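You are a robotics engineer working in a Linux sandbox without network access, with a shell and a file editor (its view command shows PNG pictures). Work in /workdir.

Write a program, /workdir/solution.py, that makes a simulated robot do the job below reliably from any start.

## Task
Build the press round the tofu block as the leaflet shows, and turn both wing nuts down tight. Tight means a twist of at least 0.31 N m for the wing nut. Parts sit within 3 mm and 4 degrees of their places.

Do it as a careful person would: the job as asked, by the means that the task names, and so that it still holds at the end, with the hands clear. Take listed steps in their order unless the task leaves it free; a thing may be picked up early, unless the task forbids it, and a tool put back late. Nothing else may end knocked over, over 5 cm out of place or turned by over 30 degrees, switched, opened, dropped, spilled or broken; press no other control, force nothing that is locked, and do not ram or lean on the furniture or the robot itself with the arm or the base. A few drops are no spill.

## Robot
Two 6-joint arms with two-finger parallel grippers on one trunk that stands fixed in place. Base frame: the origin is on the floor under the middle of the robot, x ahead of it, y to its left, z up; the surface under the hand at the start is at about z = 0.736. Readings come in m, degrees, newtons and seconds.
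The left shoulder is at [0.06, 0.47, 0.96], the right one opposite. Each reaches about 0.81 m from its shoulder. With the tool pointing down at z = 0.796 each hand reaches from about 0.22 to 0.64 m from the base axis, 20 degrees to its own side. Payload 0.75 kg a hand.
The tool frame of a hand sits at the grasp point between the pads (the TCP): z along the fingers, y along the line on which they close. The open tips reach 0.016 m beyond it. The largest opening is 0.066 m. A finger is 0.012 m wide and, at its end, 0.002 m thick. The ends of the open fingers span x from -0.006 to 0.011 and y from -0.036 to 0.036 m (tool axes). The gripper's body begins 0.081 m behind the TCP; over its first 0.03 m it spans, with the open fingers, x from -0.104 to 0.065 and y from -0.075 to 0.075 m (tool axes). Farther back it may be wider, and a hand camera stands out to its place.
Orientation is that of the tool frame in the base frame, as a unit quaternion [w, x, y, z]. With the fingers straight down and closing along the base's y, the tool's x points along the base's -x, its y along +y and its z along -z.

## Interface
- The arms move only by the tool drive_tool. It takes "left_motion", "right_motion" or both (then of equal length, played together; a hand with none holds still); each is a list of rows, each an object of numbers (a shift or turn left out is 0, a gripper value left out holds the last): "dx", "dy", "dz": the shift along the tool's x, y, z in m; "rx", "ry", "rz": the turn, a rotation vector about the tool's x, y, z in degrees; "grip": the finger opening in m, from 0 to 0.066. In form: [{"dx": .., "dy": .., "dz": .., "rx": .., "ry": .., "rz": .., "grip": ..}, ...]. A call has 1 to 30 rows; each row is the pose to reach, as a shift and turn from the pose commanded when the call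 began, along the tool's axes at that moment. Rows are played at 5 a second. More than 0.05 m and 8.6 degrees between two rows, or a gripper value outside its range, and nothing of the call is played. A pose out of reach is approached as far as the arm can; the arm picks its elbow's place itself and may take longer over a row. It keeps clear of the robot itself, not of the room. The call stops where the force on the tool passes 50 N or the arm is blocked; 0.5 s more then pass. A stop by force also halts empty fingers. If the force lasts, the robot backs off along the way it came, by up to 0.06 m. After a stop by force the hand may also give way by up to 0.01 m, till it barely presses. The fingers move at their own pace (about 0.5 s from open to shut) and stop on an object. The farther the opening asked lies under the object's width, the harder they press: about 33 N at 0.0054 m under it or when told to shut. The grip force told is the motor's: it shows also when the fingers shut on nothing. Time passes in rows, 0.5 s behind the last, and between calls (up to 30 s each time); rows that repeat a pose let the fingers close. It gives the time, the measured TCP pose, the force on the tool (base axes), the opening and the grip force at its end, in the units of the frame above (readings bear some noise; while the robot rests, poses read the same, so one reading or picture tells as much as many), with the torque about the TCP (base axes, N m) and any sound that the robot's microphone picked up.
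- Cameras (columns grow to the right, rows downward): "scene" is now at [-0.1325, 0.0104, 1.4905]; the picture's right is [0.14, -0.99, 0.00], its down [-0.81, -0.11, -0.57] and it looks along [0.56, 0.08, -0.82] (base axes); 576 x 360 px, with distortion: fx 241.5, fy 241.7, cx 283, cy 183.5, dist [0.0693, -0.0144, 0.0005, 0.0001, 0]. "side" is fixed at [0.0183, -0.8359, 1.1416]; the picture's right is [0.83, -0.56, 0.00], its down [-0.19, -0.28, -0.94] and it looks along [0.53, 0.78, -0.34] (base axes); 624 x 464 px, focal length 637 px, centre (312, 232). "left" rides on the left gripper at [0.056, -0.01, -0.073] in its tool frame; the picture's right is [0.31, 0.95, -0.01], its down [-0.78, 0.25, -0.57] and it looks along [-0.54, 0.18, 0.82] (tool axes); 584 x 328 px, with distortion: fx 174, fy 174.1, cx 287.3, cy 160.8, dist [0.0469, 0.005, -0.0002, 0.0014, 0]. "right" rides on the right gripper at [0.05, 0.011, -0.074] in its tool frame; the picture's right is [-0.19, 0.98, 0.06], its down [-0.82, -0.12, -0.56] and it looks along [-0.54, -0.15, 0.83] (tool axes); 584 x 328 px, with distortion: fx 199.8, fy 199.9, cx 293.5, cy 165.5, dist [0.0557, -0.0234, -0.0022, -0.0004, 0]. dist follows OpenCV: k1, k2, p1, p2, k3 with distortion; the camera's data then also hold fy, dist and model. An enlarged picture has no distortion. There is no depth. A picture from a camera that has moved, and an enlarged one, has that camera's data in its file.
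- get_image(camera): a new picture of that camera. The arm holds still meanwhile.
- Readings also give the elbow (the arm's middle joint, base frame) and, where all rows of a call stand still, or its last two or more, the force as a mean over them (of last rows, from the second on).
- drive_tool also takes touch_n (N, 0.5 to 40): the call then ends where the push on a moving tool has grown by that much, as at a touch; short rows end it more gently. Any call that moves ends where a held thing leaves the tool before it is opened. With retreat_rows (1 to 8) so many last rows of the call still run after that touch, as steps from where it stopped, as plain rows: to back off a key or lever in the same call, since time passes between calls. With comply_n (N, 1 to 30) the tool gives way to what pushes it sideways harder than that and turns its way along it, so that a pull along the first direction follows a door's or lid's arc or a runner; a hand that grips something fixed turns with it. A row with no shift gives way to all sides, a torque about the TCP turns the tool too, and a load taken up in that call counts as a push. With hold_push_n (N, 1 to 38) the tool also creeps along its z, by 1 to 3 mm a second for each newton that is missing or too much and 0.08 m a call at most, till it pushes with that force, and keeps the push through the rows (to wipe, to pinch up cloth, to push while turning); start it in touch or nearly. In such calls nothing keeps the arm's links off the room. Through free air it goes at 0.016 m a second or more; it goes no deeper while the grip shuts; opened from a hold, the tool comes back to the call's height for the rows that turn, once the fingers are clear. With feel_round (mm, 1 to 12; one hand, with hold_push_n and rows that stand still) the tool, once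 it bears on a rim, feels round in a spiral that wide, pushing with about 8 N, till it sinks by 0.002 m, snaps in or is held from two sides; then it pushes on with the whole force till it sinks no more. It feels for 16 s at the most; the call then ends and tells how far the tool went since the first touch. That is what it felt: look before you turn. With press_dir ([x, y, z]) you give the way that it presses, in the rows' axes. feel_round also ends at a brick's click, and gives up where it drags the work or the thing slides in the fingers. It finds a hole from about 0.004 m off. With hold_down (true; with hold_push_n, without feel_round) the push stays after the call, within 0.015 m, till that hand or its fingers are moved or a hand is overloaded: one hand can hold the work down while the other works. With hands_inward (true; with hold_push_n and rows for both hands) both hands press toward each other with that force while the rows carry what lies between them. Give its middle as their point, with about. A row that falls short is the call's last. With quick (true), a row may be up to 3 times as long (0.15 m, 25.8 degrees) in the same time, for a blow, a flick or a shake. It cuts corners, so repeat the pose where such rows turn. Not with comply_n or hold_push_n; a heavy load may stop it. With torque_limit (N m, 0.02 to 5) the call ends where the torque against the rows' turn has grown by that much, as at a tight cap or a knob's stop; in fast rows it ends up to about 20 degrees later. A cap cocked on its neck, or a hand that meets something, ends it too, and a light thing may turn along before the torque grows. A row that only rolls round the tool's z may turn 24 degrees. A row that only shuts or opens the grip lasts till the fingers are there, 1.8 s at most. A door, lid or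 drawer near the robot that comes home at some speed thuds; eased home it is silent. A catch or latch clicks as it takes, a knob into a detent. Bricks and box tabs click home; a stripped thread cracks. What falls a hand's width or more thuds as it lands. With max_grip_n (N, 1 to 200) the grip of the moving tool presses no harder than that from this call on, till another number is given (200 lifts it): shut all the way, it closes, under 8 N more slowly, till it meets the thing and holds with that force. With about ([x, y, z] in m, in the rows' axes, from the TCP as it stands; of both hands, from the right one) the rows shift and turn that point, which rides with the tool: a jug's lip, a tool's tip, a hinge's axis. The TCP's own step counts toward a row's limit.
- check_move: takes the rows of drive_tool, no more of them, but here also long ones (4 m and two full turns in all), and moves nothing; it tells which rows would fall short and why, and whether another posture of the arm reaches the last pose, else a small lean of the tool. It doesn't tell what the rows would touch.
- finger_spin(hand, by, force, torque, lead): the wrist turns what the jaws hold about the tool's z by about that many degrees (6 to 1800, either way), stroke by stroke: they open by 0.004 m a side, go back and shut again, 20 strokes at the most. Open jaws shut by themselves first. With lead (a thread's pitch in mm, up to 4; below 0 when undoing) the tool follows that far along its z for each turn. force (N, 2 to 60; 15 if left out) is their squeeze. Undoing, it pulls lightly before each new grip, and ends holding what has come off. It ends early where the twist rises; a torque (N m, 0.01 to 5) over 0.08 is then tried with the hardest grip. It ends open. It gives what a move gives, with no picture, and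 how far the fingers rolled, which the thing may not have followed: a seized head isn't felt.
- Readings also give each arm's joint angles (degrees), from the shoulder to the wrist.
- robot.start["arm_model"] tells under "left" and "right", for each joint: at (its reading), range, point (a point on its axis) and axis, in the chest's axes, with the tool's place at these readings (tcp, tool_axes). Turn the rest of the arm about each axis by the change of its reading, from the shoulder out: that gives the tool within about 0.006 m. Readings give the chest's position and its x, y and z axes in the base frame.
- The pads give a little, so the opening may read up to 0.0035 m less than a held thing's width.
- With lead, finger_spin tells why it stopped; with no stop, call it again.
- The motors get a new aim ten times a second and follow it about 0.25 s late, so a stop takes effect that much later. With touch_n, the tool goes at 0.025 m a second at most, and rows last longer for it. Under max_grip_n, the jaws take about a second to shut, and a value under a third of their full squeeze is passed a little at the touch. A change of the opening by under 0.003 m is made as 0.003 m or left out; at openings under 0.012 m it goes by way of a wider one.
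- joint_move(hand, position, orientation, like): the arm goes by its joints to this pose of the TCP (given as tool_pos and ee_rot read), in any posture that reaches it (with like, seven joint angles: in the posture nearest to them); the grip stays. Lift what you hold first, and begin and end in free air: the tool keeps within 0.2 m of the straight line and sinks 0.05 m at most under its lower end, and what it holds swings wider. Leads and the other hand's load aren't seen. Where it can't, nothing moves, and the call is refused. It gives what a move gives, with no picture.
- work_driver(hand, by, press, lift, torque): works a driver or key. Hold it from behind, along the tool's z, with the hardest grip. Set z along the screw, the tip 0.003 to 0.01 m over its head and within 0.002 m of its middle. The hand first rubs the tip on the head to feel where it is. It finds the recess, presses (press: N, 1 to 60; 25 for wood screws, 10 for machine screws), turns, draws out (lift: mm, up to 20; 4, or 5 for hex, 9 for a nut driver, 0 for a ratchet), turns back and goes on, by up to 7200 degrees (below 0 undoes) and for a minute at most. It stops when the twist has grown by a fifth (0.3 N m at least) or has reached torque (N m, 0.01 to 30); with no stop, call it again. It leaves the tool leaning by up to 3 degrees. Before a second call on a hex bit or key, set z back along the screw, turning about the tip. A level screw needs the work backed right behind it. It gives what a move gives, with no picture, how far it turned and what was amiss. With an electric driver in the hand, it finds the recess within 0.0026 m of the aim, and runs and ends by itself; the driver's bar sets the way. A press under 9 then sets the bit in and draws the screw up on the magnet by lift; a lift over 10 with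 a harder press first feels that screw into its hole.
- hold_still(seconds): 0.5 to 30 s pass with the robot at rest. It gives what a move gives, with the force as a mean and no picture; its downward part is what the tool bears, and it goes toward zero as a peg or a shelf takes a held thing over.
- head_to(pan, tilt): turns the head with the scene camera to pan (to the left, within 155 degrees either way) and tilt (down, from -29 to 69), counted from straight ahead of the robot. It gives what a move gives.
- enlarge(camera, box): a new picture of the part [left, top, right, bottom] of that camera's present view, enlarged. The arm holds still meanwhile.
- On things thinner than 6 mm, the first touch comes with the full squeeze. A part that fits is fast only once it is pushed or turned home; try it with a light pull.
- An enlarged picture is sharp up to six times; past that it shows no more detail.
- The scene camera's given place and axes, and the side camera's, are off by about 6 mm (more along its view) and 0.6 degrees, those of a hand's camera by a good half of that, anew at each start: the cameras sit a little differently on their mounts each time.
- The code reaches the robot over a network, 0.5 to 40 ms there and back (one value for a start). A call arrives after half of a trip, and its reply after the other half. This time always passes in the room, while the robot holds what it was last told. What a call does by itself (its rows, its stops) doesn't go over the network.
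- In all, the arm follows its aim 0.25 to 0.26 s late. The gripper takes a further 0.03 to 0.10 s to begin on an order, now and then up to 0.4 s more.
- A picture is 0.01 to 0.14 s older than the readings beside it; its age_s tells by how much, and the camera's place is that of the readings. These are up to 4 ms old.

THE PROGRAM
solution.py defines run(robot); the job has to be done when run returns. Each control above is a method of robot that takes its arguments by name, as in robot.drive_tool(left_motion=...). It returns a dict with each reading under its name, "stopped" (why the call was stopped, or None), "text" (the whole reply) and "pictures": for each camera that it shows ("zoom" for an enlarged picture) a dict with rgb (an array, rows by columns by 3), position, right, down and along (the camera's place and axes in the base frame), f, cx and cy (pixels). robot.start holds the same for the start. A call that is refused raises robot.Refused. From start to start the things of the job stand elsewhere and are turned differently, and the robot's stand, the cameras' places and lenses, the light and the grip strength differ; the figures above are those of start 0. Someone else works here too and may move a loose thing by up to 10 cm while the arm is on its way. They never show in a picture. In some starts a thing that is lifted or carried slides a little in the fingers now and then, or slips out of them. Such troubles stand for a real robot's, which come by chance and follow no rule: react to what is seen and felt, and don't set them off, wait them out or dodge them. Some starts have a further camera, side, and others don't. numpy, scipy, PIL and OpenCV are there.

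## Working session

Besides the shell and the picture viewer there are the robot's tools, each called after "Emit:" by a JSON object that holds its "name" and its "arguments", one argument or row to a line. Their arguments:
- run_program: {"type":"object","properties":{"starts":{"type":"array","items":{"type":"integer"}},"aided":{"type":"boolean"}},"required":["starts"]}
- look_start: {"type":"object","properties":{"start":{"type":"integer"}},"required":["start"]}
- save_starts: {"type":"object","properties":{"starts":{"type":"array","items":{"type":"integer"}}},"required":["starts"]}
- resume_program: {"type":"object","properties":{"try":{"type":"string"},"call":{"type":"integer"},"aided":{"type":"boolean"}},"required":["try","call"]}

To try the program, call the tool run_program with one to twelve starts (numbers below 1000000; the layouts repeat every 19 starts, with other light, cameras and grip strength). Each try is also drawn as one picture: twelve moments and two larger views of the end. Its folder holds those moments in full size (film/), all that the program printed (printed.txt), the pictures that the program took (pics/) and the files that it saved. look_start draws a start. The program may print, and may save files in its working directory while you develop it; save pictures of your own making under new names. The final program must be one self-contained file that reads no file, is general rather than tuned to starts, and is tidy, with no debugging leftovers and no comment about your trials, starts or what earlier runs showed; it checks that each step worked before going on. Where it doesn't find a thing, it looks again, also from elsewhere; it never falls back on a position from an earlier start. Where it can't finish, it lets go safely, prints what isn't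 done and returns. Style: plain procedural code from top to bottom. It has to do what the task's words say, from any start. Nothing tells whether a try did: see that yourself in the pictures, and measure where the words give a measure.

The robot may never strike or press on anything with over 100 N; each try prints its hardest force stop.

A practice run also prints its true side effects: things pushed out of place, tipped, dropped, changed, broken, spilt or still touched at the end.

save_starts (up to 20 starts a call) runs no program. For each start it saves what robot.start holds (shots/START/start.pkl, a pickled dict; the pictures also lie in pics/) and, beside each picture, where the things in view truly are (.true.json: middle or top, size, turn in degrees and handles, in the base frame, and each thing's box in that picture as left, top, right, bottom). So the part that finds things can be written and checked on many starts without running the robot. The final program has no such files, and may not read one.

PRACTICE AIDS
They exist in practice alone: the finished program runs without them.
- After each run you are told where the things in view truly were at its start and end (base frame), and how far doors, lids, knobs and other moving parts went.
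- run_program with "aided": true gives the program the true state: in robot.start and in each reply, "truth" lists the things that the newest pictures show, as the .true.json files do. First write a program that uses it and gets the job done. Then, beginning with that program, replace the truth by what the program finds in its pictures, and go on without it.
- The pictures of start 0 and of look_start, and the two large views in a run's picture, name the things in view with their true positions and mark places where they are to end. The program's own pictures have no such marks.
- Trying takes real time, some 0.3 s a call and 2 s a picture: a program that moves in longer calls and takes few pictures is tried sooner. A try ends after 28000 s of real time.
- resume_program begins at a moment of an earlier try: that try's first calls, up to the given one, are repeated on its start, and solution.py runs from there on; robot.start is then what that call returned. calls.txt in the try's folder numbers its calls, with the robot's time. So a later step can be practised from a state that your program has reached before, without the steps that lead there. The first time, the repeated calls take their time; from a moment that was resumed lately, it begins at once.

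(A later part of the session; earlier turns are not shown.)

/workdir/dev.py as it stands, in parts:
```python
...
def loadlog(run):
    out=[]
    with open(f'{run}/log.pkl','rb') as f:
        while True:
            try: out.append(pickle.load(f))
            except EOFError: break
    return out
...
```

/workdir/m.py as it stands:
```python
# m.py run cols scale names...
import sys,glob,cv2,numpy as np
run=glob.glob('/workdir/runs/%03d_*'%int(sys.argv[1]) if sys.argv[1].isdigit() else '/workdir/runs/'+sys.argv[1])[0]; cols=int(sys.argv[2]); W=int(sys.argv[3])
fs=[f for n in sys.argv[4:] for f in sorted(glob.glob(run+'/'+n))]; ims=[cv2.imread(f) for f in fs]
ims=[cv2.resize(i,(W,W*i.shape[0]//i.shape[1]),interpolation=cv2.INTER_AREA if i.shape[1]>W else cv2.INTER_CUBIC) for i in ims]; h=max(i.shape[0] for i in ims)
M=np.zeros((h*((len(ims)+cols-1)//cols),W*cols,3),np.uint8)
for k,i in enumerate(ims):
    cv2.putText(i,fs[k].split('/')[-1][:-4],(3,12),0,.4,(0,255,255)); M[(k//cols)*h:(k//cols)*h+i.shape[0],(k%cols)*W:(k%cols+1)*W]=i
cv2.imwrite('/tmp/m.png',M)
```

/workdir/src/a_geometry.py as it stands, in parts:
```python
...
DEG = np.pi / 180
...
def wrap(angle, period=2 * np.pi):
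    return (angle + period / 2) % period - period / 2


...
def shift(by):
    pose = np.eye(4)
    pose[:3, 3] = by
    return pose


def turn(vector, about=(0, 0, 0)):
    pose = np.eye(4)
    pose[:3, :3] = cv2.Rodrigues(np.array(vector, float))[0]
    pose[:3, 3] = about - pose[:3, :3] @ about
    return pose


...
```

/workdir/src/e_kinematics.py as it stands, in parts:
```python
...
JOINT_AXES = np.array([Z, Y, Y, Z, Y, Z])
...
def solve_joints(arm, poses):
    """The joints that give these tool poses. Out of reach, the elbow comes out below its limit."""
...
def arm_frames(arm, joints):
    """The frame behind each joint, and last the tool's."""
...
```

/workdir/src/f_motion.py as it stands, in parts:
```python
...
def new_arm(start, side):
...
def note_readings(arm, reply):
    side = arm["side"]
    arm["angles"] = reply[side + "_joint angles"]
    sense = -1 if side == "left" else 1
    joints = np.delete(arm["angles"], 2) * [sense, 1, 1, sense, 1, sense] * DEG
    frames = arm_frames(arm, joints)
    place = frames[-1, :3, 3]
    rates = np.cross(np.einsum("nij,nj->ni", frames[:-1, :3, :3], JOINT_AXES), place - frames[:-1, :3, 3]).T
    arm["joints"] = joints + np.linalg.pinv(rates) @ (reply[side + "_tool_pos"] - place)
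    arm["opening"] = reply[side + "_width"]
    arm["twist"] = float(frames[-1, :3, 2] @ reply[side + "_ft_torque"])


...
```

View /workdir/runs/013_start4/film.png

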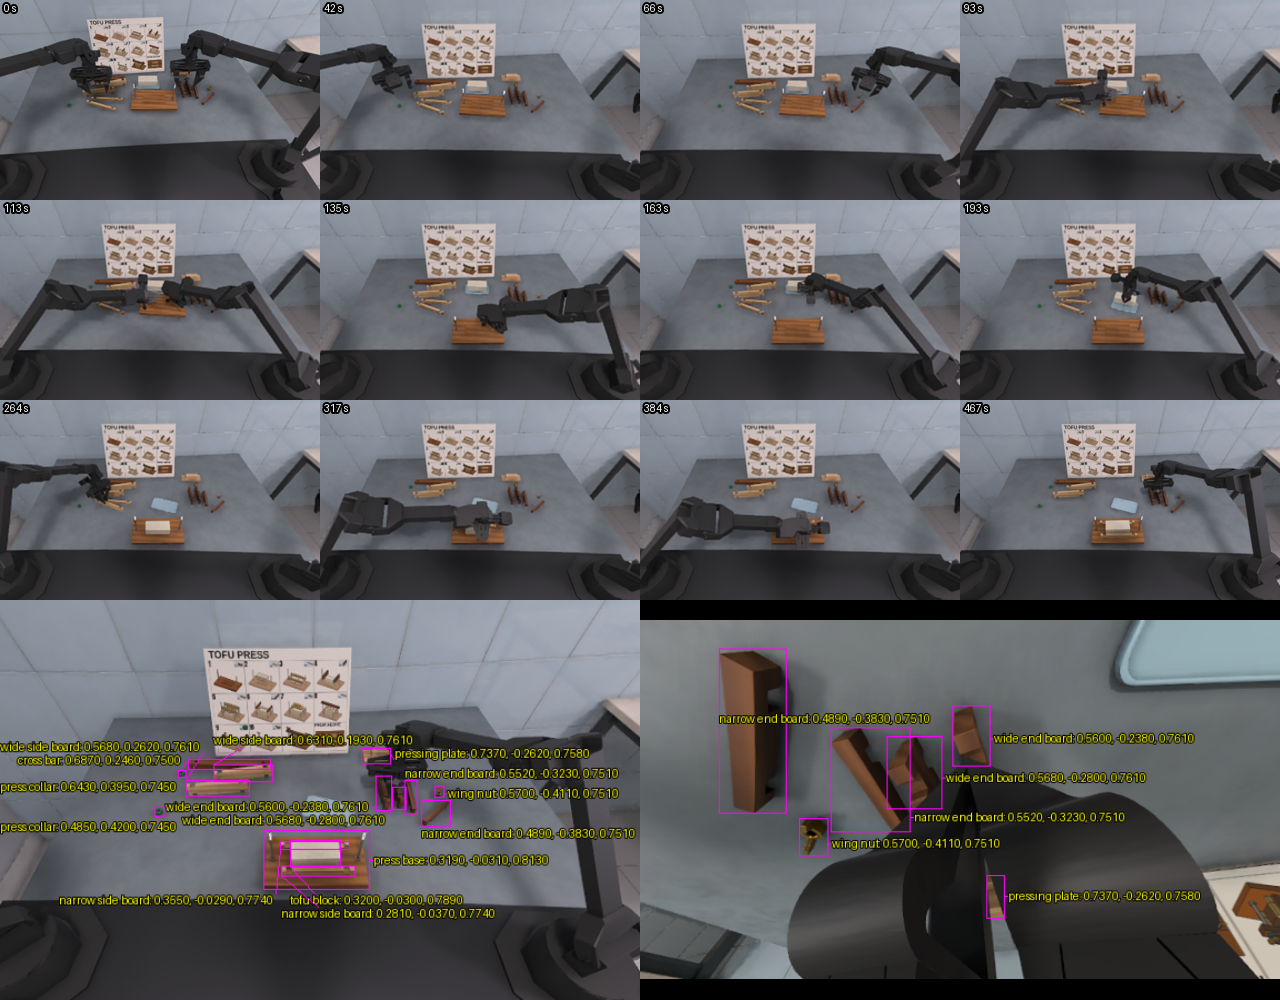

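```bash
cd /workdir && cat dev.py t2.py && cat > jl.py <<'EOF'
# jl.py run side first last : commands vs joints
from sim import *
import glob
run=glob.glob('/workdir/runs/%03d_*'%int(sys.argv[1]) if sys.argv[1].isdigit() else '/workdir/runs/'+sys.argv[1])[0]; side=sys.argv[2]; a,b=int(sys.argv[3]),int(sys.argv[4])
L=loadlog(run)
st=pickle.load(open('shots/0/start.pkl','rb'))
arm=new_arm(L[0][2] if 'arm_model' in L[0][2] and side in L[0][2]['pictures'] else st,side); cmd=None
if len(sys.argv)>5:
    c=pickle.load(open(sys.argv[5],'rb')); arm=[x for x in c['arms'] if x['side']==side][0]; cmd=arm_frames(arm,arm['command'])[-1]
for n,(name,kw,r) in enumerate(L):
    if name=='joint_move' and kw['hand']==side:
        cmd=shift(kw['position']); cmd[:3,:3]=Rotation.from_quat(np.roll(kw['orientation'],-1)).as_matrix()
    elif name=='drive_tool' and side+'_motion' in kw and cmd is not None:
        w=kw[side+'_motion'][-1]; cmd=cmd@shift([w['dx'],w['dy'],w['dz']])@turn(np.r_[w['rx'],w['ry'],w['rz']]*DEG)
    else: continue
    note_readings(arm,r)
    if a<=n<=b:
        c=solve_joints(arm,cmd); print(n,len(kw.get(side+'_motion',[])),'q',arm['joints']/DEG,'c-q',wrap(c-arm['joints'])/DEG,'F',r[side+'_contact_force'],'w',r[side+'_width'],r[side+'_gripper_force'])
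EOF
python jl.py 13 left 95 197; python -c "
import pickle,numpy as np
np.set_printoptions(suppress=True,precision=2)
for n in (30,51,94,121,197):
    c=pickle.load(open('runs/013_start4/cell%03d.pkl'%n,'rb')); print(n,[np.degrees(a['learned']) for a in c['arms']])"
```

```text
import pickle, numpy as np, json, glob, os
from PIL import Image
def loadlog(run):
    out=[]
    with open(f'{run}/log.pkl','rb') as f:
        while True:
            try: out.append(pickle.load(f))
            except EOFError: break
    return out
def loadpic(path):
    p=json.load(open(path.replace('.png','.json')))
    p={k:(np.array(v) if isinstance(v,list) else v) for k,v in p.items()}
    p['rgb']=np.array(Image.open(path).convert('RGB')); return p
import cv2
def loadsrc(*names):
    G={}
    exec(compile(''.join(open(f).read() for f in sorted(glob.glob('/workdir/src/*.py')) if not names or os.path.basename(f)[0] in names),'SRC','exec'),G)
    return G
NAME={'press base':'base','tofu block':'tofu','narrow side board':'narrow side','wide side board':'wide side','narrow end board':'narrow end','wide end board':'wide end','pressing plate':'plate','cross bar':'bar','press collar':'collar','wing nut':'nut'}
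def overlay(G,view,bodies,others=(),up=2,crop=None):
    im=cv2.resize(view['rgb'],None,fx=up,fy=up,interpolation=cv2.INTER_CUBIC)
    s=G['visible_samples'](view,list(bodies),list(others)+view.get('hiding',[]),4)
    for p,c in zip(s['pixel'],s['crease']):
        q=((p+0.5)*up-0.5).round().astype(int)
        im[max(q[1],0):q[1]+1+(up>1),max(q[0],0):q[0]+1+(up>1)]=(0,255,255) if c else (255,0,255)
    return im
def montage(ims,cols,path):
    h=max(i.shape[0] for i in ims); w=max(i.shape[1] for i in ims)
    M=np.zeros((h*((len(ims)+cols-1)//cols),w*cols,3),np.uint8)
    for k,i in enumerate(ims): M[(k//cols)*h:(k//cols)*h+i.shape[0],(k%cols)*w:(k%cols)*w+i.shape[1]]=i
    Image.fromarray(M).save(path)
from dev import *
G=loadsrc('a','b','c'); globals().update(G)
def toolpose(r,h):
    T=shift(r[h+'_tool_pos']); q=r[h+'_ee_rot']; T[:3,:3]=Rotation.from_quat(q[1:]+q[:1]).as_matrix(); return T
def pics(run):
    L=loadlog(run); fs=[f for f in sorted(glob.glob(run+'/pics/*.png')) if '/000_' not in f]; out=[]; last=None
    for i,(n,kw,r) in enumerate(L):
        if 'left_tool_pos' in r: last=r
        if n in('get_image','enlarge'): out.append((kw['camera'],n,fs[len(out)],last,i))
    return L,out
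if __name__=='__main__':
    L,P=pics('runs/004_start0'); ims=[]
    lens=np.array([.05,.011,-.074])
    for cam,n,f,r,i in P[:12]:
        p=loadpic(f); v=make_view(p,np.array([90,90,90.]),camera_pose(p))
        g=dict(shape=gripper_shape(r['right_width'],lens),pose=toolpose(r,'right'))
        if cam=='side':
            g['pose']=g['pose']
            im=v['rgb'].copy()
            for s in g['shape']['solids']:
                px=project(v,carry_points(g['pose'],s['corners']))[0]
                cv2.polylines(im,[cv2.convexHull(px.astype(np.int32))],True,(255,0,255),1)
            ims.append(im)
    montage([ims[1],ims[3],ims[4],ims[5]],2,'/tmp/m.png')
96 22 q [-22.32  38.97  83.29  -9.41  65.21 -84.  ] c-q [-0.32 -0.21 -1.15 -0.18  0.08 -0.51] F [-4.9, 3.2, 1.8] w 0.0286 0.0
99 7 q [-22.52  40.5   82.9   -9.41  64.1  -84.  ] c-q [-0.22 -0.41 -0.75 -0.34  0.07  0.36] F [-3.2, 1.4, 1.5] w 0.0286 0.1
100 9 q [-22.51  42.54  82.91  -9.6   62.8  -83.6 ] c-q [-0.23 -0.46 -0.77 -0.23  0.16  0.27] F [-4.6, 2.4, 1.8] w 0.0286 0.1
101 6 q [-22.51  43.51  82.9   -9.7   62.1  -83.4 ] c-q [-0.24 -0.56 -0.75 -0.26 -0.04  0.29] F [-3.8, 1.0, 1.9] w 0.0286 0.1
102 3 q [-22.49  43.55  82.77  -9.9   62.2  -83.1 ] c-q [-0.25 -0.6  -0.62 -0.07 -0.14 -0.01] F [-5.6, 3.0, 2.1] w 0.0116 32.8
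103 9 q [-22.51  39.92  82.23  -9.6   66.51 -84.1 ] c-q [-0.24 -2.08 -0.87  0.11  0.05 -0.44] F [-0.2, -0.5, -3.5] w 0.0116 32.9
106 24 q [ -49.92   56.92   47.    -21.3    82.4  -139.3 ] c-q [-0.18 -0.34 -0.6  -0.31 -0.06  0.2 ] F [1.0, -0.9, 1.3] w 0.0116 33.4
109 11 q [ -49.89   59.32   47.19  -21.4    79.78 -138.6 ] c-q [-0.21 -0.26 -0.78 -0.21  0.35  0.12] F [0.8, -0.7, 1.7] w 0.0116 32.7
110 5 q [ -49.89   59.82   47.16  -21.39   79.85 -138.6 ] c-q [-0.2  -0.55 -0.75 -0.33  0.21  0.26] F [-2.0, 2.7, 1.6] w 0.0116 33.2
113 5 q [ -49.71   59.84   47.27  -21.6    79.55 -138.2 ] c-q [ 0.28 -0.57 -0.86 -0.43  0.32 -0.02] F [-4.0, 4.1, 1.2] w 0.0116 33.3
114 5 q [ -49.72   59.96   47.34  -22.02   79.46 -138.2 ] c-q [ 0.28 -0.43 -0.93 -0.32  0.23  0.15] F [-2.9, 4.5, 1.2] w 0.0116 33.5
115 5 q [ -49.63   60.29   47.36  -22.2    79.47 -138.  ] c-q [ 0.19 -0.39 -0.95 -0.15 -0.15  0.13] F [-4.7, 6.8, 4.0] w 0.0116 33.1
118 3 q [ -49.63   60.48   47.31  -22.21   79.02 -137.8 ] c-q [ 0.19 -0.59 -0.91 -0.14  0.3  -0.07] F [-4.5, 5.0, 2.0] w 0.0167 0.0
119 15 q [ -49.66   56.03   45.82  -21.98   84.5  -140.3 ] c-q [-0.22 -2.17 -1.36 -0.03  0.57 -0.73] F [0.8, -0.8, -2.5] w 0.0167 0.0
122 30 q [-32.67  40.89  78.59   7.18  54.6   59.1 ] c-q [ 0.28 -1.99 -0.28  0.03 -0.09  0.36] F [3.5, -2.2, -2.1] w 0.0384 0.0
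125 7 q [-32.57  41.81  79.13   7.11  53.12  59.2 ] c-q [ 0.18 -0.41 -0.18  0.14 -0.14  0.13] F [1.0, -0.7, 1.3] w 0.0384 0.0
126 9 q [-32.58  43.61  79.4    7.41  51.3   59.2 ] c-q [ 0.18 -0.29 -0.46 -0.29  0.2   0.22] F [0.4, -1.4, 0.8] w 0.0384 0.1
127 7 q [-32.58  44.49  79.4    7.28  50.3   58.6 ] c-q [ 0.18 -0.3  -0.46 -0.27  0.01 -0.02] F [-0.5, 0.4, 1.7] w 0.0384 0.0
128 3 q [-32.53  44.49  79.36   7.19  50.28  58.6 ] c-q [ 0.13 -0.3  -0.42 -0.18  0.04 -0.02] F [-1.3, 0.4, 2.0] w 0.0116 32.5
129 9 q [-32.57  41.1   78.43   6.68  55.12  58.9 ] c-q [-0.21 -2.26 -0.65  0.05 -0.34  0.25] F [-0.3, -0.1, -3.2] w 0.0116 32.9
132 30 q [-75.9   40.88  65.19  25.4   70.     5.5 ] c-q [-0.26 -0.26 -0.64  0.53  0.08 -0.62] F [0.4, -0.4, 1.5] w 0.0116 32.5
133 6 q [-75.91  44.62  69.83  27.11  62.44   1.2 ] c-q [-0.26 -0.43 -0.28  0.15 -0.09 -0.27] F [0.4, -1.1, 0.9] w 0.0116 33.4
136 11 q [-76.11  46.94  70.94  28.79  58.86  -0.8 ] c-q [-0.25 -0.49 -0.13  0.05 -0.16 -0.41] F [0.8, -0.4, 1.8] w 0.0116 33.3
137 5 q [-76.12  47.25  71.18  28.9   58.46  -0.9 ] c-q [-0.23 -0.57 -0.37 -0.04  0.14 -0.36] F [1.3, 0.9, 0.7] w 0.0116 33.4
140 5 q [-76.12  47.9   70.17  28.9   59.57  -1.  ] c-q [-0.45 -0.55 -1.01  0.24  0.22 -0.68] F [-0.9, 8.1, 2.0] w 0.0116 33.2
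141 5 q [-76.25  48.07  69.9   28.81  59.31  -1.4 ] c-q [-0.46 -0.6  -0.74  0.54 -0.01 -0.64] F [-2.1, 5.7, 0.9] w 0.0116 32.9
142 6 q [-76.31  48.23  69.84  28.8   59.54  -1.4 ] c-q [-0.4  -0.29 -0.68  0.48 -0.32  0.19] F [-2.1, 6.8, 1.3] w 0.0116 33.4
143 16 q [-76.53  48.14  69.53  28.89  59.75  -1.6 ] c-q [-0.23 -2.1   0.29  0.6  -0.57 -0.53] F [1.6, -6.2, -3.6] w 0.0116 32.7
144 6 q [-76.46  48.16  69.7   28.69  59.81  -1.3 ] c-q [ 0.38 -0.08  0.13  0.55 -0.14  0.27] F [-0.5, 0.0, 0.8] w 0.0116 33.4
145 21 q [-76.66  47.72  69.18  28.89  59.77  -2.2 ] c-q [-0.09 -1.71  0.65  0.59 -0.55  0.09] F [2.1, -7.8, -3.3] w 0.0116 33.3
146 7 q [-76.67  47.67  69.44  28.87  60.04  -1.7 ] c-q [ 0.55 -0.41  0.32  0.46 -0.33  0.61] F [-0.2, -1.4, 0.1] w 0.0116 33.1
149 6 q [-76.65  47.72  69.64  28.9   60.94  -1.7 ] c-q [ 0.38 -0.51  0.13  0.62 -0.15  0.54] F [0.2, -2.7, -0.5] w 0.0116 32.4
150 5 q [-76.59  47.7   69.67  28.91  60.47  -1.6 ] c-q [ 0.44 -0.32  0.1   0.88 -0.3   0.36] F [-0.3, -2.3, -0.3] w 0.0116 32.8
153 6 q [-76.6   47.69  69.68  29.7   60.29  -2.6 ] c-q [ 0.45  0.11  0.09  0.69 -0.37  0.14] F [-0.1, -1.1, 1.1] w 0.0116 33.3
154 6 q [-76.6   47.89  69.68  29.9   59.99  -2.5 ] c-q [ 0.45  0.48  0.09  0.62 -0.32  0.89] F [-0.6, -0.9, 1.5] w 0.0116 33.2
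155 6 q [-76.6   47.89  69.68  29.9   59.99  -2.5 ] c-q [ 0.45  0.86  0.09  0.65 -0.38  1.05] F [-0.4, -0.6, 2.1] w 0.0116 33.0
156 17 q [-76.74  47.36  69.08  29.59  60.4   -2.  ] c-q [-0.1  -1.    0.33  0.62 -0.71  0.1 ] F [2.3, -7.6, -2.5] w 0.0116 32.9
157 6 q [-76.5   47.35  69.37  29.01  61.3   -1.3 ] c-q [ 0.44  0.8   0.03  0.63 -0.3   0.9 ] F [-0.2, 0.6, 0.4] w 0.0116 33.0
158 6 q [-76.39  47.49  69.4   29.1   60.81  -2.  ] c-q [ 0.33  0.76  0.    0.91 -0.43  0.48] F [-0.5, 1.1, 0.8] w 0.0116 33.0
159 21 q [-76.66  46.64  69.2   29.38  60.78  -2.2 ] c-q [-0.19 -0.85  0.12  0.66 -0.51  0.63] F [2.0, -8.0, -1.3] w 0.0116 32.4
160 6 q [-76.44  46.67  69.25  29.    61.57  -1.5 ] c-q [ 0.36  0.78  0.07  0.59 -0.18  1.27] F [0.0, -0.2, 0.7] w 0.0116 33.0
163 7 q [-76.43  47.58  69.39  29.19  61.05  -1.3 ] c-q [ 0.34  0.64 -0.06  0.66 -0.57  0.68] F [-0.9, 2.3, 1.3] w 0.0116 32.9
164 6 q [-76.8   48.22  69.31  29.2   61.3   -1.7 ] c-q [-0.09  0.42  0.02  1.08 -1.18 -0.11] F [-1.8, 6.7, 0.4] w 0.0116 32.9
167 6 q [-76.71  48.38  68.4   29.9   61.11  -2.4 ] c-q [ 0.52  0.83 -0.79  0.67 -0.52  0.35] F [-1.8, 6.8, 1.4] w 0.0116 32.9
168 6 q [-76.55  48.86  68.24  29.89  60.92  -2.2 ] c-q [ 0.36  0.91 -0.63  0.76 -0.15  0.95] F [-1.2, 3.3, 1.8] w 0.0116 32.8
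169 6 q [-76.56  49.13  68.2   29.88  60.98  -2.2 ] c-q [-0.24  1.09 -0.59  0.47 -0.21  1.13] F [-2.3, 6.9, 1.7] w 0.0116 32.6
170 6 q [-76.55  49.13  68.06  29.89  60.95  -2.2 ] c-q [-0.25  1.21 -0.45  0.25 -0.3   1.27] F [-0.9, 4.8, 2.0] w 0.0116 33.4
171 17 q [-76.61  48.39  67.45  30.21  60.96  -2.6 ] c-q [-0.22 -0.89  0.99  0.48 -0.74  0.51] F [2.6, -7.2, -2.6] w 0.0116 32.8
172 7 q [-76.66  47.19  67.77  30.09  61.88  -2.1 ] c-q [-0.17 -0.63  0.51  0.   -0.57  1.44] F [1.0, -3.6, -2.6] w 0.0116 33.3
173 27 q [-76.46  47.01  68.02  29.98  61.51  -2.3 ] c-q [-0.38 -0.54  0.27  0.42 -0.25  0.81] F [1.6, -7.5, -2.7] w 0.0116 33.5
174 7 q [-76.59  47.19  68.18  29.71  62.89  -1.4 ] c-q [-0.22  1.1   0.11  0.17 -0.25  1.36] F [-0.9, 1.8, 1.2] w 0.0116 33.0
175 6 q [-76.63  47.5   68.18  29.49  62.78  -1.3 ] c-q [-0.19  0.99  0.11  0.3  -0.74  1.18] F [-0.8, 3.9, 0.8] w 0.0116 33.3
176 6 q [-76.62  47.87  68.16  29.5   62.43  -1.3 ] c-q [-0.2   0.99  0.14  0.48 -0.64  0.94] F [-1.2, 3.2, 1.2] w 0.0116 32.9
177 6 q [-76.6   48.12  68.17  29.5   61.86  -1.7 ] c-q [-0.21  1.11  0.13  0.52 -0.33  0.48] F [-0.6, 1.7, 1.0] w 0.0116 33.3
178 6 q [-76.61  48.24  68.18  29.6   61.56  -1.7 ] c-q [-0.21  1.24  0.12  0.44 -0.27  1.12] F [1.2, -1.5, 1.4] w 0.0116 33.2
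181 5 q [-76.33  46.62  68.72  29.69  60.71  -1.7 ] c-q [ 0.38 -0.63  0.44  0.06 -0.74  1.43] F [1.9, -8.9, -2.4] w 0.0116 32.9
182 9 q [-76.41  48.43  69.19  29.    60.87  -1.  ] c-q [-0.2   0.92 -0.03  0.31 -0.37  1.34] F [0.0, 2.4, 1.1] w 0.0116 33.4
185 6 q [-76.66  49.07  66.95  29.29  62.47  -1.6 ] c-q [-0.2   0.95 -0.06  0.53 -0.73  0.68] F [-1.4, 8.1, 1.4] w 0.0116 32.9
186 6 q [-76.66  49.22  67.11  28.98  62.29  -0.9 ] c-q [-0.2   1.28 -0.22  0.58 -0.18  1.15] F [-0.4, 3.8, 0.4] w 0.0116 33.3
187 6 q [-76.64  49.39  67.08  28.99  61.99  -1.1 ] c-q [-0.22  1.57 -0.2   0.86 -0.37  0.27] F [-0.3, 2.7, 1.5] w 0.0116 32.9
188 16 q [-76.72  48.72  67.7   29.39  61.59  -1.8 ] c-q [-0.14 -0.31  0.28  0.59 -0.41  0.74] F [0.5, -6.6, -1.9] w 0.0116 32.3
189 6 q [-76.68  49.03  67.72  29.5   61.8   -1.3 ] c-q [-0.18  1.42  0.26  0.63 -0.42  0.91] F [-1.6, 2.8, 1.2] w 0.0116 33.2
190 6 q [-76.72  49.01  67.95  29.59  61.33  -1.6 ] c-q [-0.14  1.73  0.03  0.52 -0.4   0.36] F [0.7, -2.0, 0.7] w 0.0116 32.7
191 21 q [-76.64  48.49  67.33  29.3   62.24  -1.4 ] c-q [-0.22 -0.03  0.66  0.7  -1.11  0.31] F [2.1, -7.9, -2.7] w 0.0116 33.2
192 6 q [-76.66  48.44  68.2   28.98  62.68  -0.8 ] c-q [-0.2   1.74 -0.21  0.6  -0.59  0.98] F [-0.6, 4.1, 0.9] w 0.0116 32.7
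193 6 q [-76.69  48.49  68.21  29.4   61.31  -1.5 ] c-q [-0.17  1.71 -0.22  0.71 -0.66  0.19] F [-0.9, 4.7, 1.5] w 0.0116 33.0
194 3 q [-76.68  48.48  68.22  29.4   61.22  -1.6 ] c-q [-0.18  1.72 -0.23  0.71 -0.56  0.29] F [-0.2, 1.4, 1.1] w 0.0167 0.0
195 15 q [-76.75  42.79  66.65  27.98  67.04   2.  ] c-q [-0.16  0.2  -0.54  0.55 -0.5   0.72] F [0.0, 0.6, -2.1] w 0.0167 0.0
30 [array([[ 0.02,  0.07, -0.19, -0.06,  0.12, -0.22],
       [-0.16,  0.04,  0.14, -0.06,  0.12, -0.04]]), array([[-0.15,  0.3 , -0.16,  0.11,  0.15, -0.32],
       [-0.02,  0.12, -0.07,  0.11,  0.15, -0.11]])]
51 [array([[ 0.17,  0.26, -0.18,  0.04,  0.32, -0.07],
       [ 0.09, -0.02, -0.24,  0.04,  0.32,  0.19]]), array([[-0.19,  0.25, -0.15, -0.04,  0.29, -0.13],
       [-0.14, -0.2 ,  0.09, -0.04,  0.29,  0.11]])]
94 [array([[ 0.17,  0.26, -0.18,  0.04,  0.32, -0.07],
       [ 0.09, -0.02, -0.24,  0.04,  0.32,  0.19]]), array([[ 0.09, -0.14,  0.18, -0.03, -0.01,  0.06],
       [ 0.18, -0.15, -0.1 , -0.03, -0.01,  0.33]])]
121 [array([[ 0.08,  0.21, -0.32, -0.19,  0.55, -0.41],
       [ 0.  ,  0.05, -0.44, -0.19,  0.55, -0.13]]), array([[ 0.01, -0.04,  0.29, -0.03,  0.02,  0.  ],
       [ 0.15, -0.11,  0.12, -0.03,  0.02,  0.24]])]
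197 [array([[ 0.13,  1.91,  0.47,  0.55, -0.28,  0.51],
       [ 0.13,  1.93,  0.42,  0.55, -0.28,  0.8 ]]), array([[ 0.01, -0.04,  0.29, -0.03,  0.02,  0.  ],
       [ 0.15, -0.11,  0.12, -0.03,  0.02,  0.24]])]
```

```bash
cd /workdir && python m.py 13 2 800 'look112_*' 'look139_*' 'look148_*'
```

```text
(no output)
```

View /tmp/m.png

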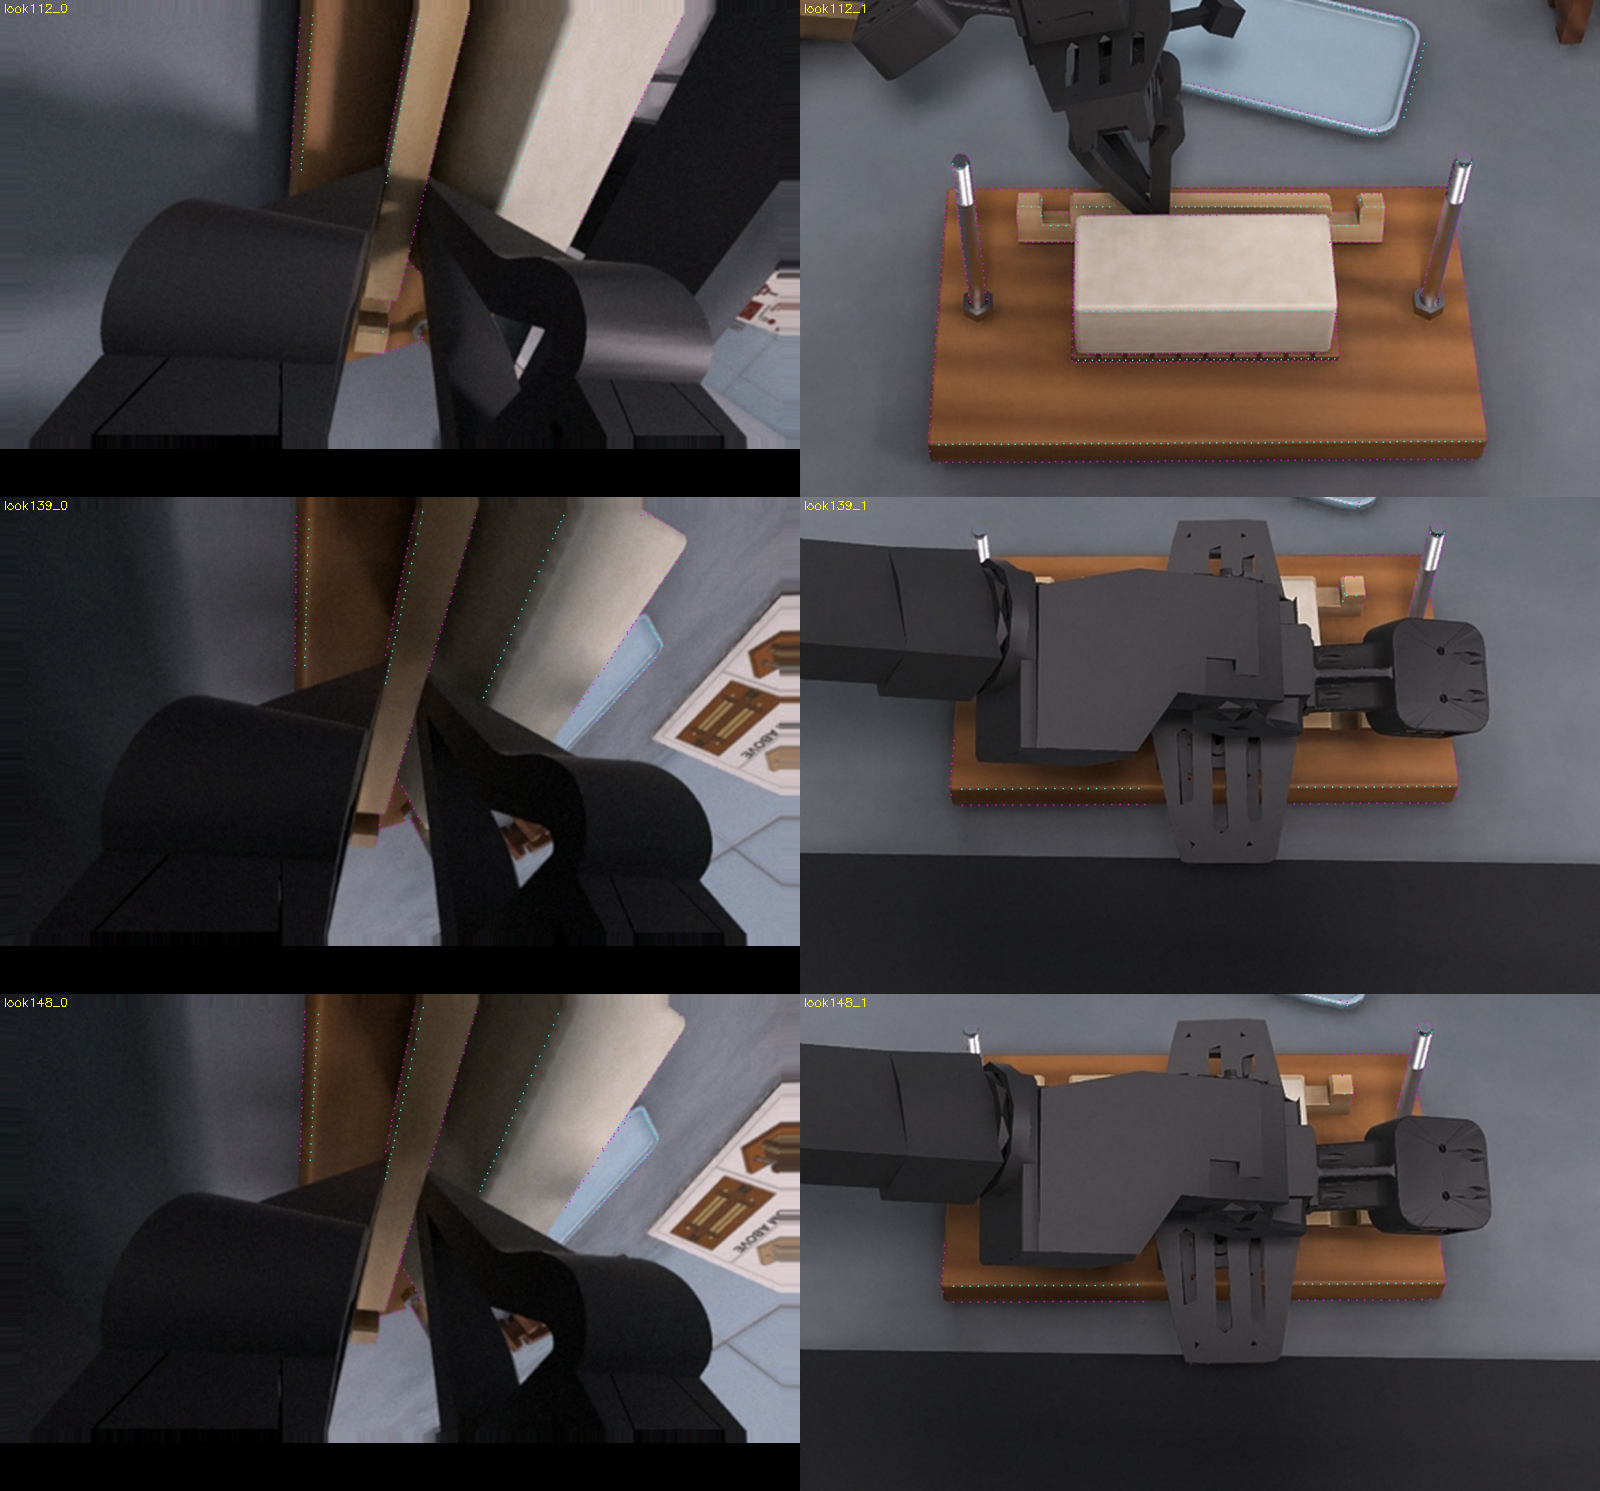

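```bash
cd /workdir && python -c "
from dev import *
L=loadlog('runs/013_start4')
import re
for n in range(130,196):
    t=L[n][2].get('text','')
    if L[n][0]=='drive_tool':
        s=[l for l in t.split('\n') if not re.match(r'(left|right|chest|head|time)',l)]
        print(n,L[n][2]['time'],s)
" | cut -c1-260 | head -50
```

```text
132 317.3 []
133 319.0 []
136 322.0 []
137 323.5 []
140 325.2 []
141 326.8 []
142 328.1 []
143 331.8 []
144 332.9 []
145 337.6 []
146 339.6 []
149 341.5 []
150 343.0 []
153 345.0 []
154 346.7 []
155 348.0 []
156 351.9 []
157 353.7 []
158 355.4 []
159 360.1 []
160 361.9 []
163 364.0 []
164 365.7 []
167 367.6 []
168 369.4 []
169 370.5 []
170 372.2 []
171 376.1 []
172 378.1 []
173 384.0 []
174 385.9 []
175 387.6 []
176 389.4 []
177 391.1 []
178 392.8 []
181 394.6 []
182 396.9 []
185 398.8 []
186 400.6 []
187 402.3 []
188 406.0 []
189 407.7 []
190 409.1 []
191 413.8 []
192 415.5 []
193 417.2 []
194 418.6 []
195 422.1 []
```

```bash
cd /workdir && cat > jd.py <<'EOF'
from sim import *
import glob
run=glob.glob('/workdir/runs/%03d_*'%int(sys.argv[1]))[0]; side=sys.argv[2]
L=loadlog(run); arm=new_arm(L[0][2],side); cmd=None; R=[]
for n,(name,kw,r) in enumerate(L):
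    if name=='joint_move' and kw['hand']==side:
        cmd=shift(kw['position']); cmd[:3,:3]=Rotation.from_quat(np.roll(kw['orientation'],-1)).as_matrix()
    elif name=='drive_tool' and side+'_motion' in kw and cmd is not None:
        w=kw[side+'_motion'][-1]; cmd=cmd@shift([w['dx'],w['dy'],w['dz']])@turn(np.r_[w['rx'],w['ry'],w['rz']]*DEG)
    else: continue
    note_readings(arm,r); fr=arm_frames(arm,arm['joints']); ax=np.einsum("nij,nj->ni", fr[:-1, :3, :3], JOINT_AXES)
    tau=np.cross(ax,fr[-1,:3,3]-fr[:-1,:3,3])@r[side+'_contact_force']+ax@r[side+'_ft_torque']
    R.append(np.r_[n,wrap(solve_joints(arm,cmd)-arm['joints'])/DEG,tau,arm['joints']/DEG])
R=np.array(R)
import matplotlib; matplotlib.use('Agg'); import matplotlib.pyplot as P
f,A=P.subplots(2,6,figsize=(18,7))
for j in range(6):
    A[0,j].scatter(R[:,7+j],R[:,1+j],c=np.arange(len(R)),cmap='jet',s=12)
    m=np.arange(len(R))<30; k=np.polyfit(R[m,7+j],R[m,1+j],1); A[1,j].plot(R[:,0],R[:,1+j]-np.polyval(k,R[:,7+j]),'.-'); print(j,k)
P.tight_layout(); P.savefig('/tmp/m.png',dpi=80)
EOF
python jd.py 13 left
```

```text
Traceback (most recent call last):
  File "/workdir/jd.py", line 15, in <module>
    import matplotlib; matplotlib.use('Agg'); import matplotlib.pyplot as P
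    ^^^^^^^^^^^^^^^^^
ModuleNotFoundError: No module named 'matplotlib'
```

View /tmp/m.png

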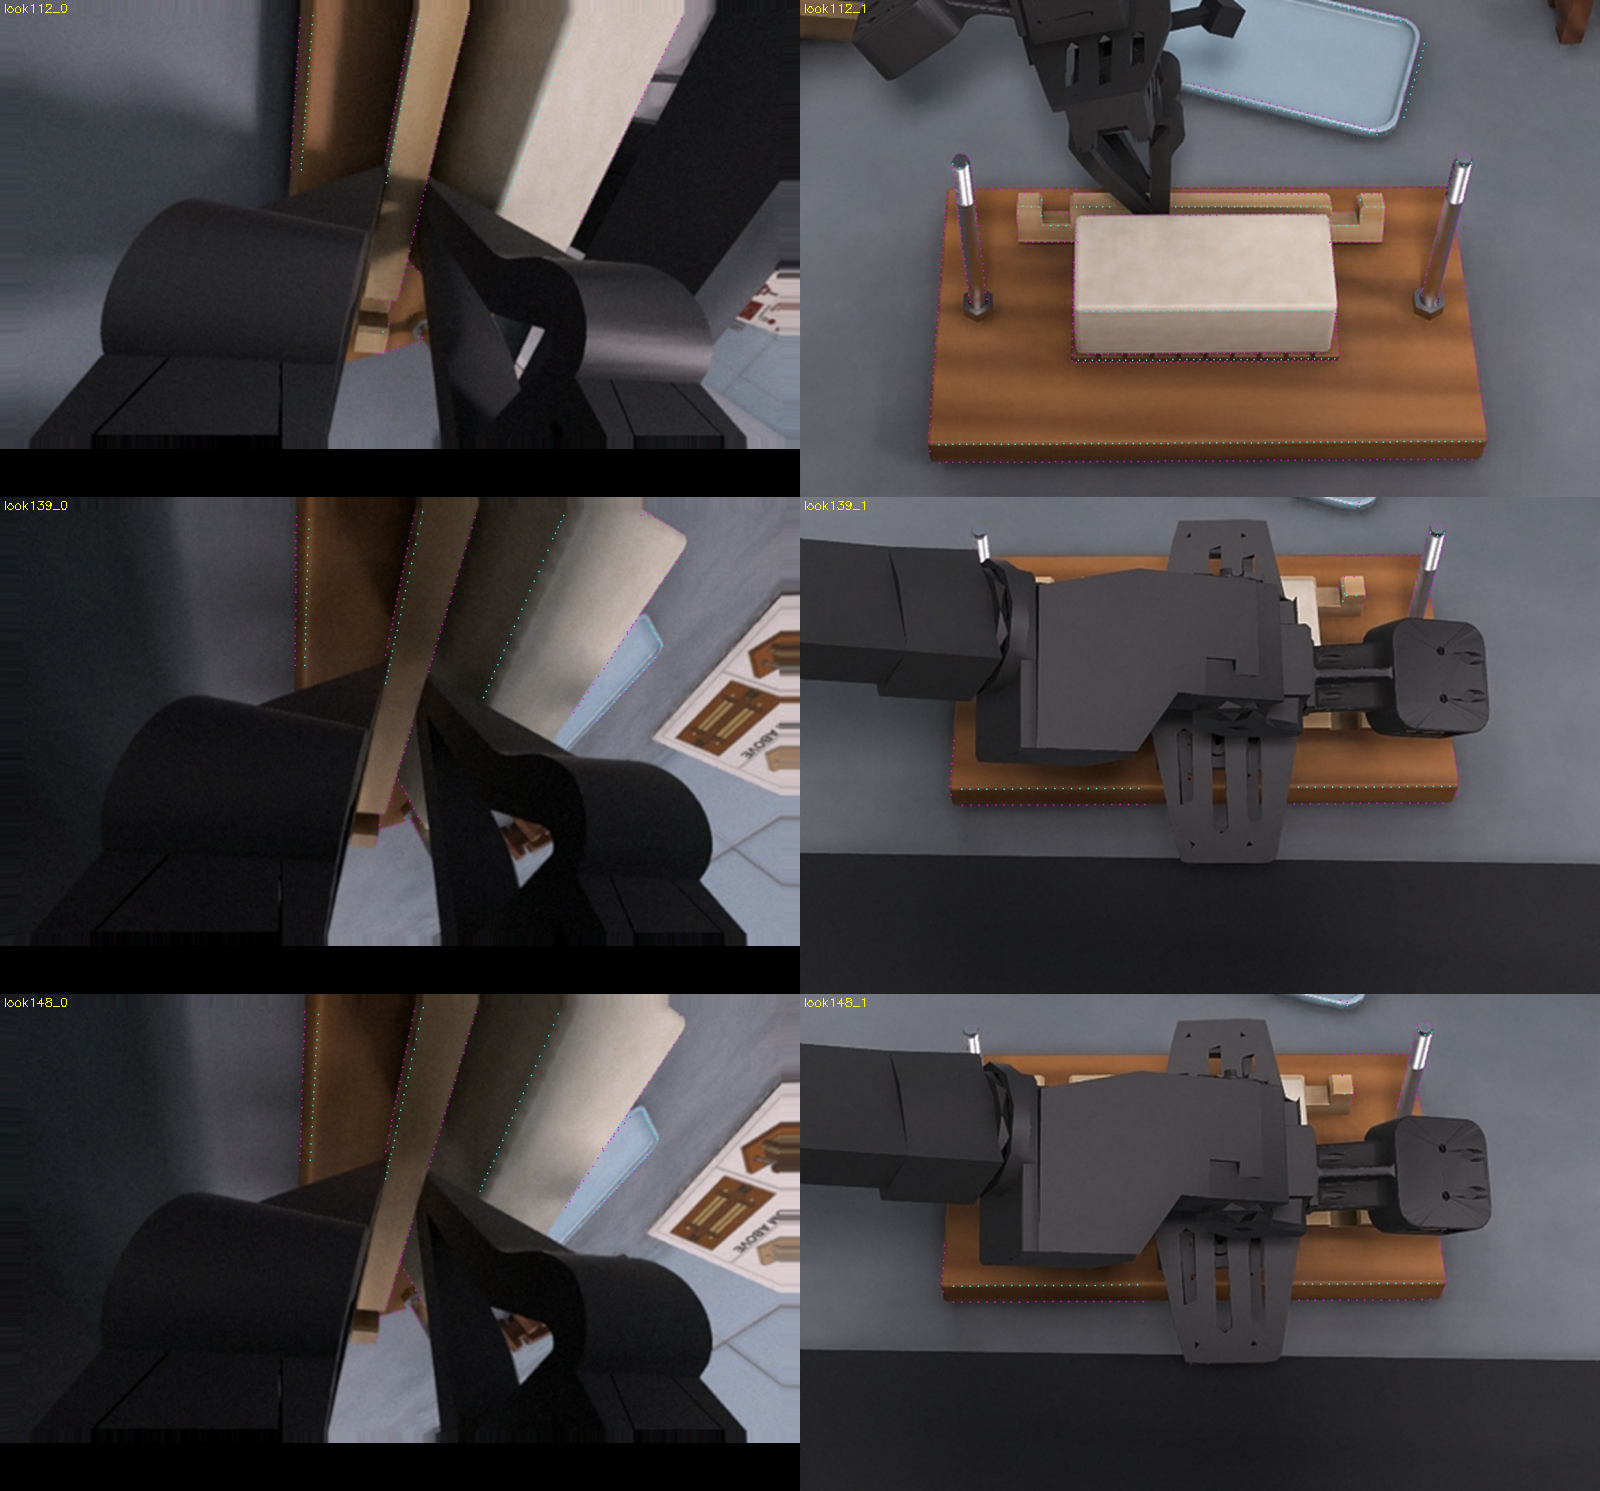

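```bash
cd /workdir && sed -i '/^import matplotlib/,$d' jd.py && cat >> jd.py <<'EOF'
m=(R[:,0]<int(sys.argv[3]))&(R[:,0]>30); K=[np.polyfit(R[m,7+j],R[m,1+j],1) for j in range(6)]; print(np.array(K).T)
for r in R[R[:,0]>95][:62]: print(int(r[0]),np.array([r[1+j]-np.polyval(K[j],r[7+j]) for j in range(6)]).round(2),r[7:13].round(2))
EOF
python jd.py 13 left 141
```

```text
[[-0.17 -0.68 -0.22  0.42 -0.09 -4.95]
 [-0.09 -0.82 -0.57 -0.04  0.12 -0.09]]
96 [-0.19  0.72 -0.2  -0.28  0.08 -0.07] [0.25 0.16 1.71 0.33 1.25 0.07]
99 [-0.14  0.39  0.04 -0.34  0.03  0.36] [-0.07 -0.03  0.99  0.08  0.79 -0.02]
100 [-0.12  0.41  0.13 -0.25  0.13  0.12] [ 0.11  0.08  1.46  0.14  0.99 -0.05]
101 [-0.2   0.23  0.07 -0.21 -0.07  0.18] [-0.34 -0.04  1.13 -0.04  0.9  -0.04]
102 [-0.14  0.36  0.36 -0.14 -0.15 -0.18] [ 0.14  0.21  1.85  0.26  1.22 -0.05]
103 [-0.2  -0.2  -0.14  0.15 -0.08 -0.05] [-0.3   1.56  0.73 -0.01 -0.15  0.06]
106 [-0.06 -0.1  -0.18 -0.27 -0.19  0.16] [ 0.2  -0.87 -0.65 -0.   -0.2  -0.03]
109 [-0.09 -0.16 -0.36 -0.14  0.22 -0.13] [ 0.21 -1.05 -0.67 -0.07 -0.12 -0.07]
110 [-0.13  0.12 -0.06 -0.3   0.16  0.13] [-0.11 -0.23  0.57  0.04  0.77 -0.04]
113 [ 0.27  0.47 -0.02 -0.4   0.31 -0.14] [-0.6   0.33  1.24  0.02  1.14 -0.04]
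114 [ 0.38  0.53 -0.12 -0.37  0.2   0.18] [ 0.03  0.2   1.08  0.2   1.   -0.01]
115 [ 0.26 -0.03 -0.1  -0.14 -0.1  -0.  ] [-0.14 -0.67  1.29  0.09  1.79 -0.04]
118 [ 0.2   0.27 -0.05 -0.07  0.3  -0.26] [-0.52  0.06  1.28 -0.07  1.32 -0.05]
119 [-0.12 -0.56 -0.72 -0.05  0.42 -0.18] [ 0.08  1.16  0.32  0.15 -0.34  0.09]
122 [ 0.37 -0.94  0.07  0.11 -0.3  -0.18] [ 0.05  0.34 -0.94 -0.1  -0.88 -0.13]
125 [ 0.27 -0.14  0.22  0.17 -0.28  0.02] [-0.   -0.81 -0.71  0.01 -0.19 -0.04]
126 [ 0.2   0.15 -0.01 -0.19  0.07  0.06] [-0.47 -0.55 -0.54 -0.14 -0.17 -0.05]
127 [ 0.27  0.05  0.07 -0.27 -0.1   0.56] [-0.04 -0.69 -0.15  0.11  0.17  0.1 ]
128 [ 0.19 -0.06  0.12 -0.13 -0.07  0.36] [-0.23 -0.86 -0.13 -0.02  0.14  0.06]
129 [-0.14 -0.32  0.12  0.13 -0.45  0.07] [-0.07  1.65  0.91 -0.1   0.04 -0.05]
132 [-0.15  0.04 -0.18  0.52 -0.05 -0.37] [ 0.12 -0.77 -0.49  0.13 -0.02  0.03]
133 [-0.18  0.01  0.17  0.14 -0.23  0.16] [-0.07 -0.56 -0.53  0.12 -0.17  0.07]
136 [-0.11 -0.33  0.3  -0.01 -0.28 -0.12] [ 0.31 -0.98 -0.61  0.23 -0.01  0.04]
137 [-0.    0.08  0.2  -0.11  0.04 -0.1 ] [ 0.83 -0.25  0.03  0.25  0.21  0.04]
140 [-0.16  0.42  0.01  0.27  0.24 -0.14] [1.15 0.22 2.02 0.04 1.56 0.09]
141 [-0.35  0.58  0.21  0.69 -0.02 -0.42] [ 0.11  0.53  1.71 -0.26  1.15  0.03]
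142 [-0.25  0.82  0.3   0.68 -0.32  0.19] [ 0.33  0.42  1.86 -0.37  1.27 -0.02]
143 [-0.22 -0.69  0.62  0.65 -0.81 -0.44] [-0.5   0.87 -1.08 -0.02 -1.31  0.  ]
144 [ 0.44  0.49  0.66  0.6  -0.25  0.01] [-0.16 -0.38 -0.15 -0.03  0.09 -0.07]
145 [-0.11 -0.54  0.85  0.57 -0.82  0.55] [-0.63  0.52 -1.62  0.16 -1.6   0.08]
146 [ 0.58  0.17  0.77  0.53 -0.48  0.26] [-0.34 -0.36 -0.54 -0.08 -0.35 -0.09]
149 [ 0.39  0.19  0.53  0.66 -0.32  0.65] [-0.47 -0.17 -0.72  0.01 -0.56  0.  ]
150 [ 0.45  0.4   0.54  0.97 -0.45 -0.  ] [-0.51 -0.14 -0.56 -0.12 -0.37 -0.09]
153 [ 0.5   0.44  0.52  0.72 -0.51  0.12] [-0.24 -0.73 -0.6   0.01 -0.17 -0.02]
154 [ 0.47  0.65  0.5   0.68 -0.46  0.58] [-0.42 -0.95 -0.67 -0.05 -0.16 -0.08]
155 [ 0.5   0.85  0.49  0.68 -0.51  0.69] [-0.23 -1.22 -0.75  0.02 -0.07 -0.09]
156 [-0.08 -0.05  0.51  0.59 -0.96  0.25] [-0.41  0.2  -1.71  0.15 -1.49  0.01]
157 [ 0.53  1.51  0.6   0.66 -0.41  0.85] [ 0.03 -0.17  0.04  0.02  0.09 -0.03]
158 [ 0.42  1.38  0.59  0.98 -0.53  0.39] [-0.   -0.29  0.11 -0.05  0.19 -0.04]
159 [-0.21 -0.32  0.21  0.61 -0.77  0.85] [-0.64 -0.42 -2.1   0.22 -1.52  0.03]
160 [ 0.44  1.27  0.56  0.61 -0.31  1.14] [-0.02 -0.48 -0.33  0.06 -0.08 -0.04]
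163 [ 0.44  1.31  0.62  0.75 -0.64  0.79] [ 0.07 -0.22  0.51 -0.11  0.56  0.  ]
164 [ 0.07  1.9   1.06  1.25 -1.17  0.15] [ 0.45  0.97  2.15 -0.3   1.37  0.04]
167 [ 0.69  1.86  0.18  0.8  -0.52  0.52] [ 0.47  0.32  1.78 -0.21  1.31  0.02]
168 [ 0.48  1.48  0.08  0.84 -0.2   0.62] [ 0.2  -0.37  0.64 -0.1   0.76 -0.09]
169 [-0.1   2.04  0.37  0.65 -0.21  0.93] [ 0.3   0.19  1.74 -0.31  1.31 -0.06]
170 [-0.05  1.84  0.34  0.31 -0.32  1.03] [ 0.64 -0.28  0.99 -0.05  1.01 -0.07]
171 [-0.17  0.11  1.19  0.41 -1.    0.84] [-0.25  0.26 -1.6   0.25 -1.47  0.05]
172 [-0.12  0.73  0.97  0.04 -0.76  1.26] [-0.23  0.8  -0.47 -0.   -0.78 -0.05]
173 [-0.41  0.56  0.5   0.42 -0.5   0.88] [-0.76  0.41 -1.53  0.07 -1.46 -0.  ]
174 [-0.14  1.6   0.72  0.23 -0.34  1.07] [-0.04 -0.46  0.16 -0.06  0.3  -0.08]
175 [-0.01  1.93  0.91  0.38 -0.78  0.82] [ 0.53  0.18  1.02 -0.09  0.85 -0.09]
176 [-0.09  1.76  0.88  0.56 -0.69  1.03] [ 0.09 -0.08  0.77 -0.1   0.71 -0.  ]
177 [-0.13  1.79  0.77  0.57 -0.42  0.95] [-0.01 -0.21  0.33 -0.02  0.36  0.08]
178 [-0.07  1.39  0.48  0.37 -0.41  1.28] [ 0.3  -1.   -0.9   0.26 -0.27  0.01]
181 [ 0.31  0.23  0.54  0.05 -1.02  1.59] [-0.92  0.07 -2.04  0.11 -1.72  0.01]
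182 [-0.01  1.63  0.65  0.32 -0.44  1.19] [ 0.58 -0.17  0.49  0.09  0.57 -0.05]
185 [ 0.05  2.14  0.99  0.63 -0.7   0.88] [ 0.96  0.54  2.15 -0.15  1.61  0.02]
186 [-0.01  2.32  0.57  0.64 -0.23  0.92] [ 0.63  0.33  1.01 -0.05  0.73 -0.06]
187 [-0.07  2.19  0.49  0.89 -0.43  0.68] [ 0.38 -0.29  0.52  0.02  0.61  0.06]
188 [-0.25  0.52  0.51  0.66 -0.66  0.96] [-1.15  0.03 -1.48 -0.07 -1.32  0.03]
189 [-0.12  2.07  0.95  0.77 -0.5   0.5 ] [-0.17 -0.25  0.54 -0.25  0.49 -0.1 ]
```

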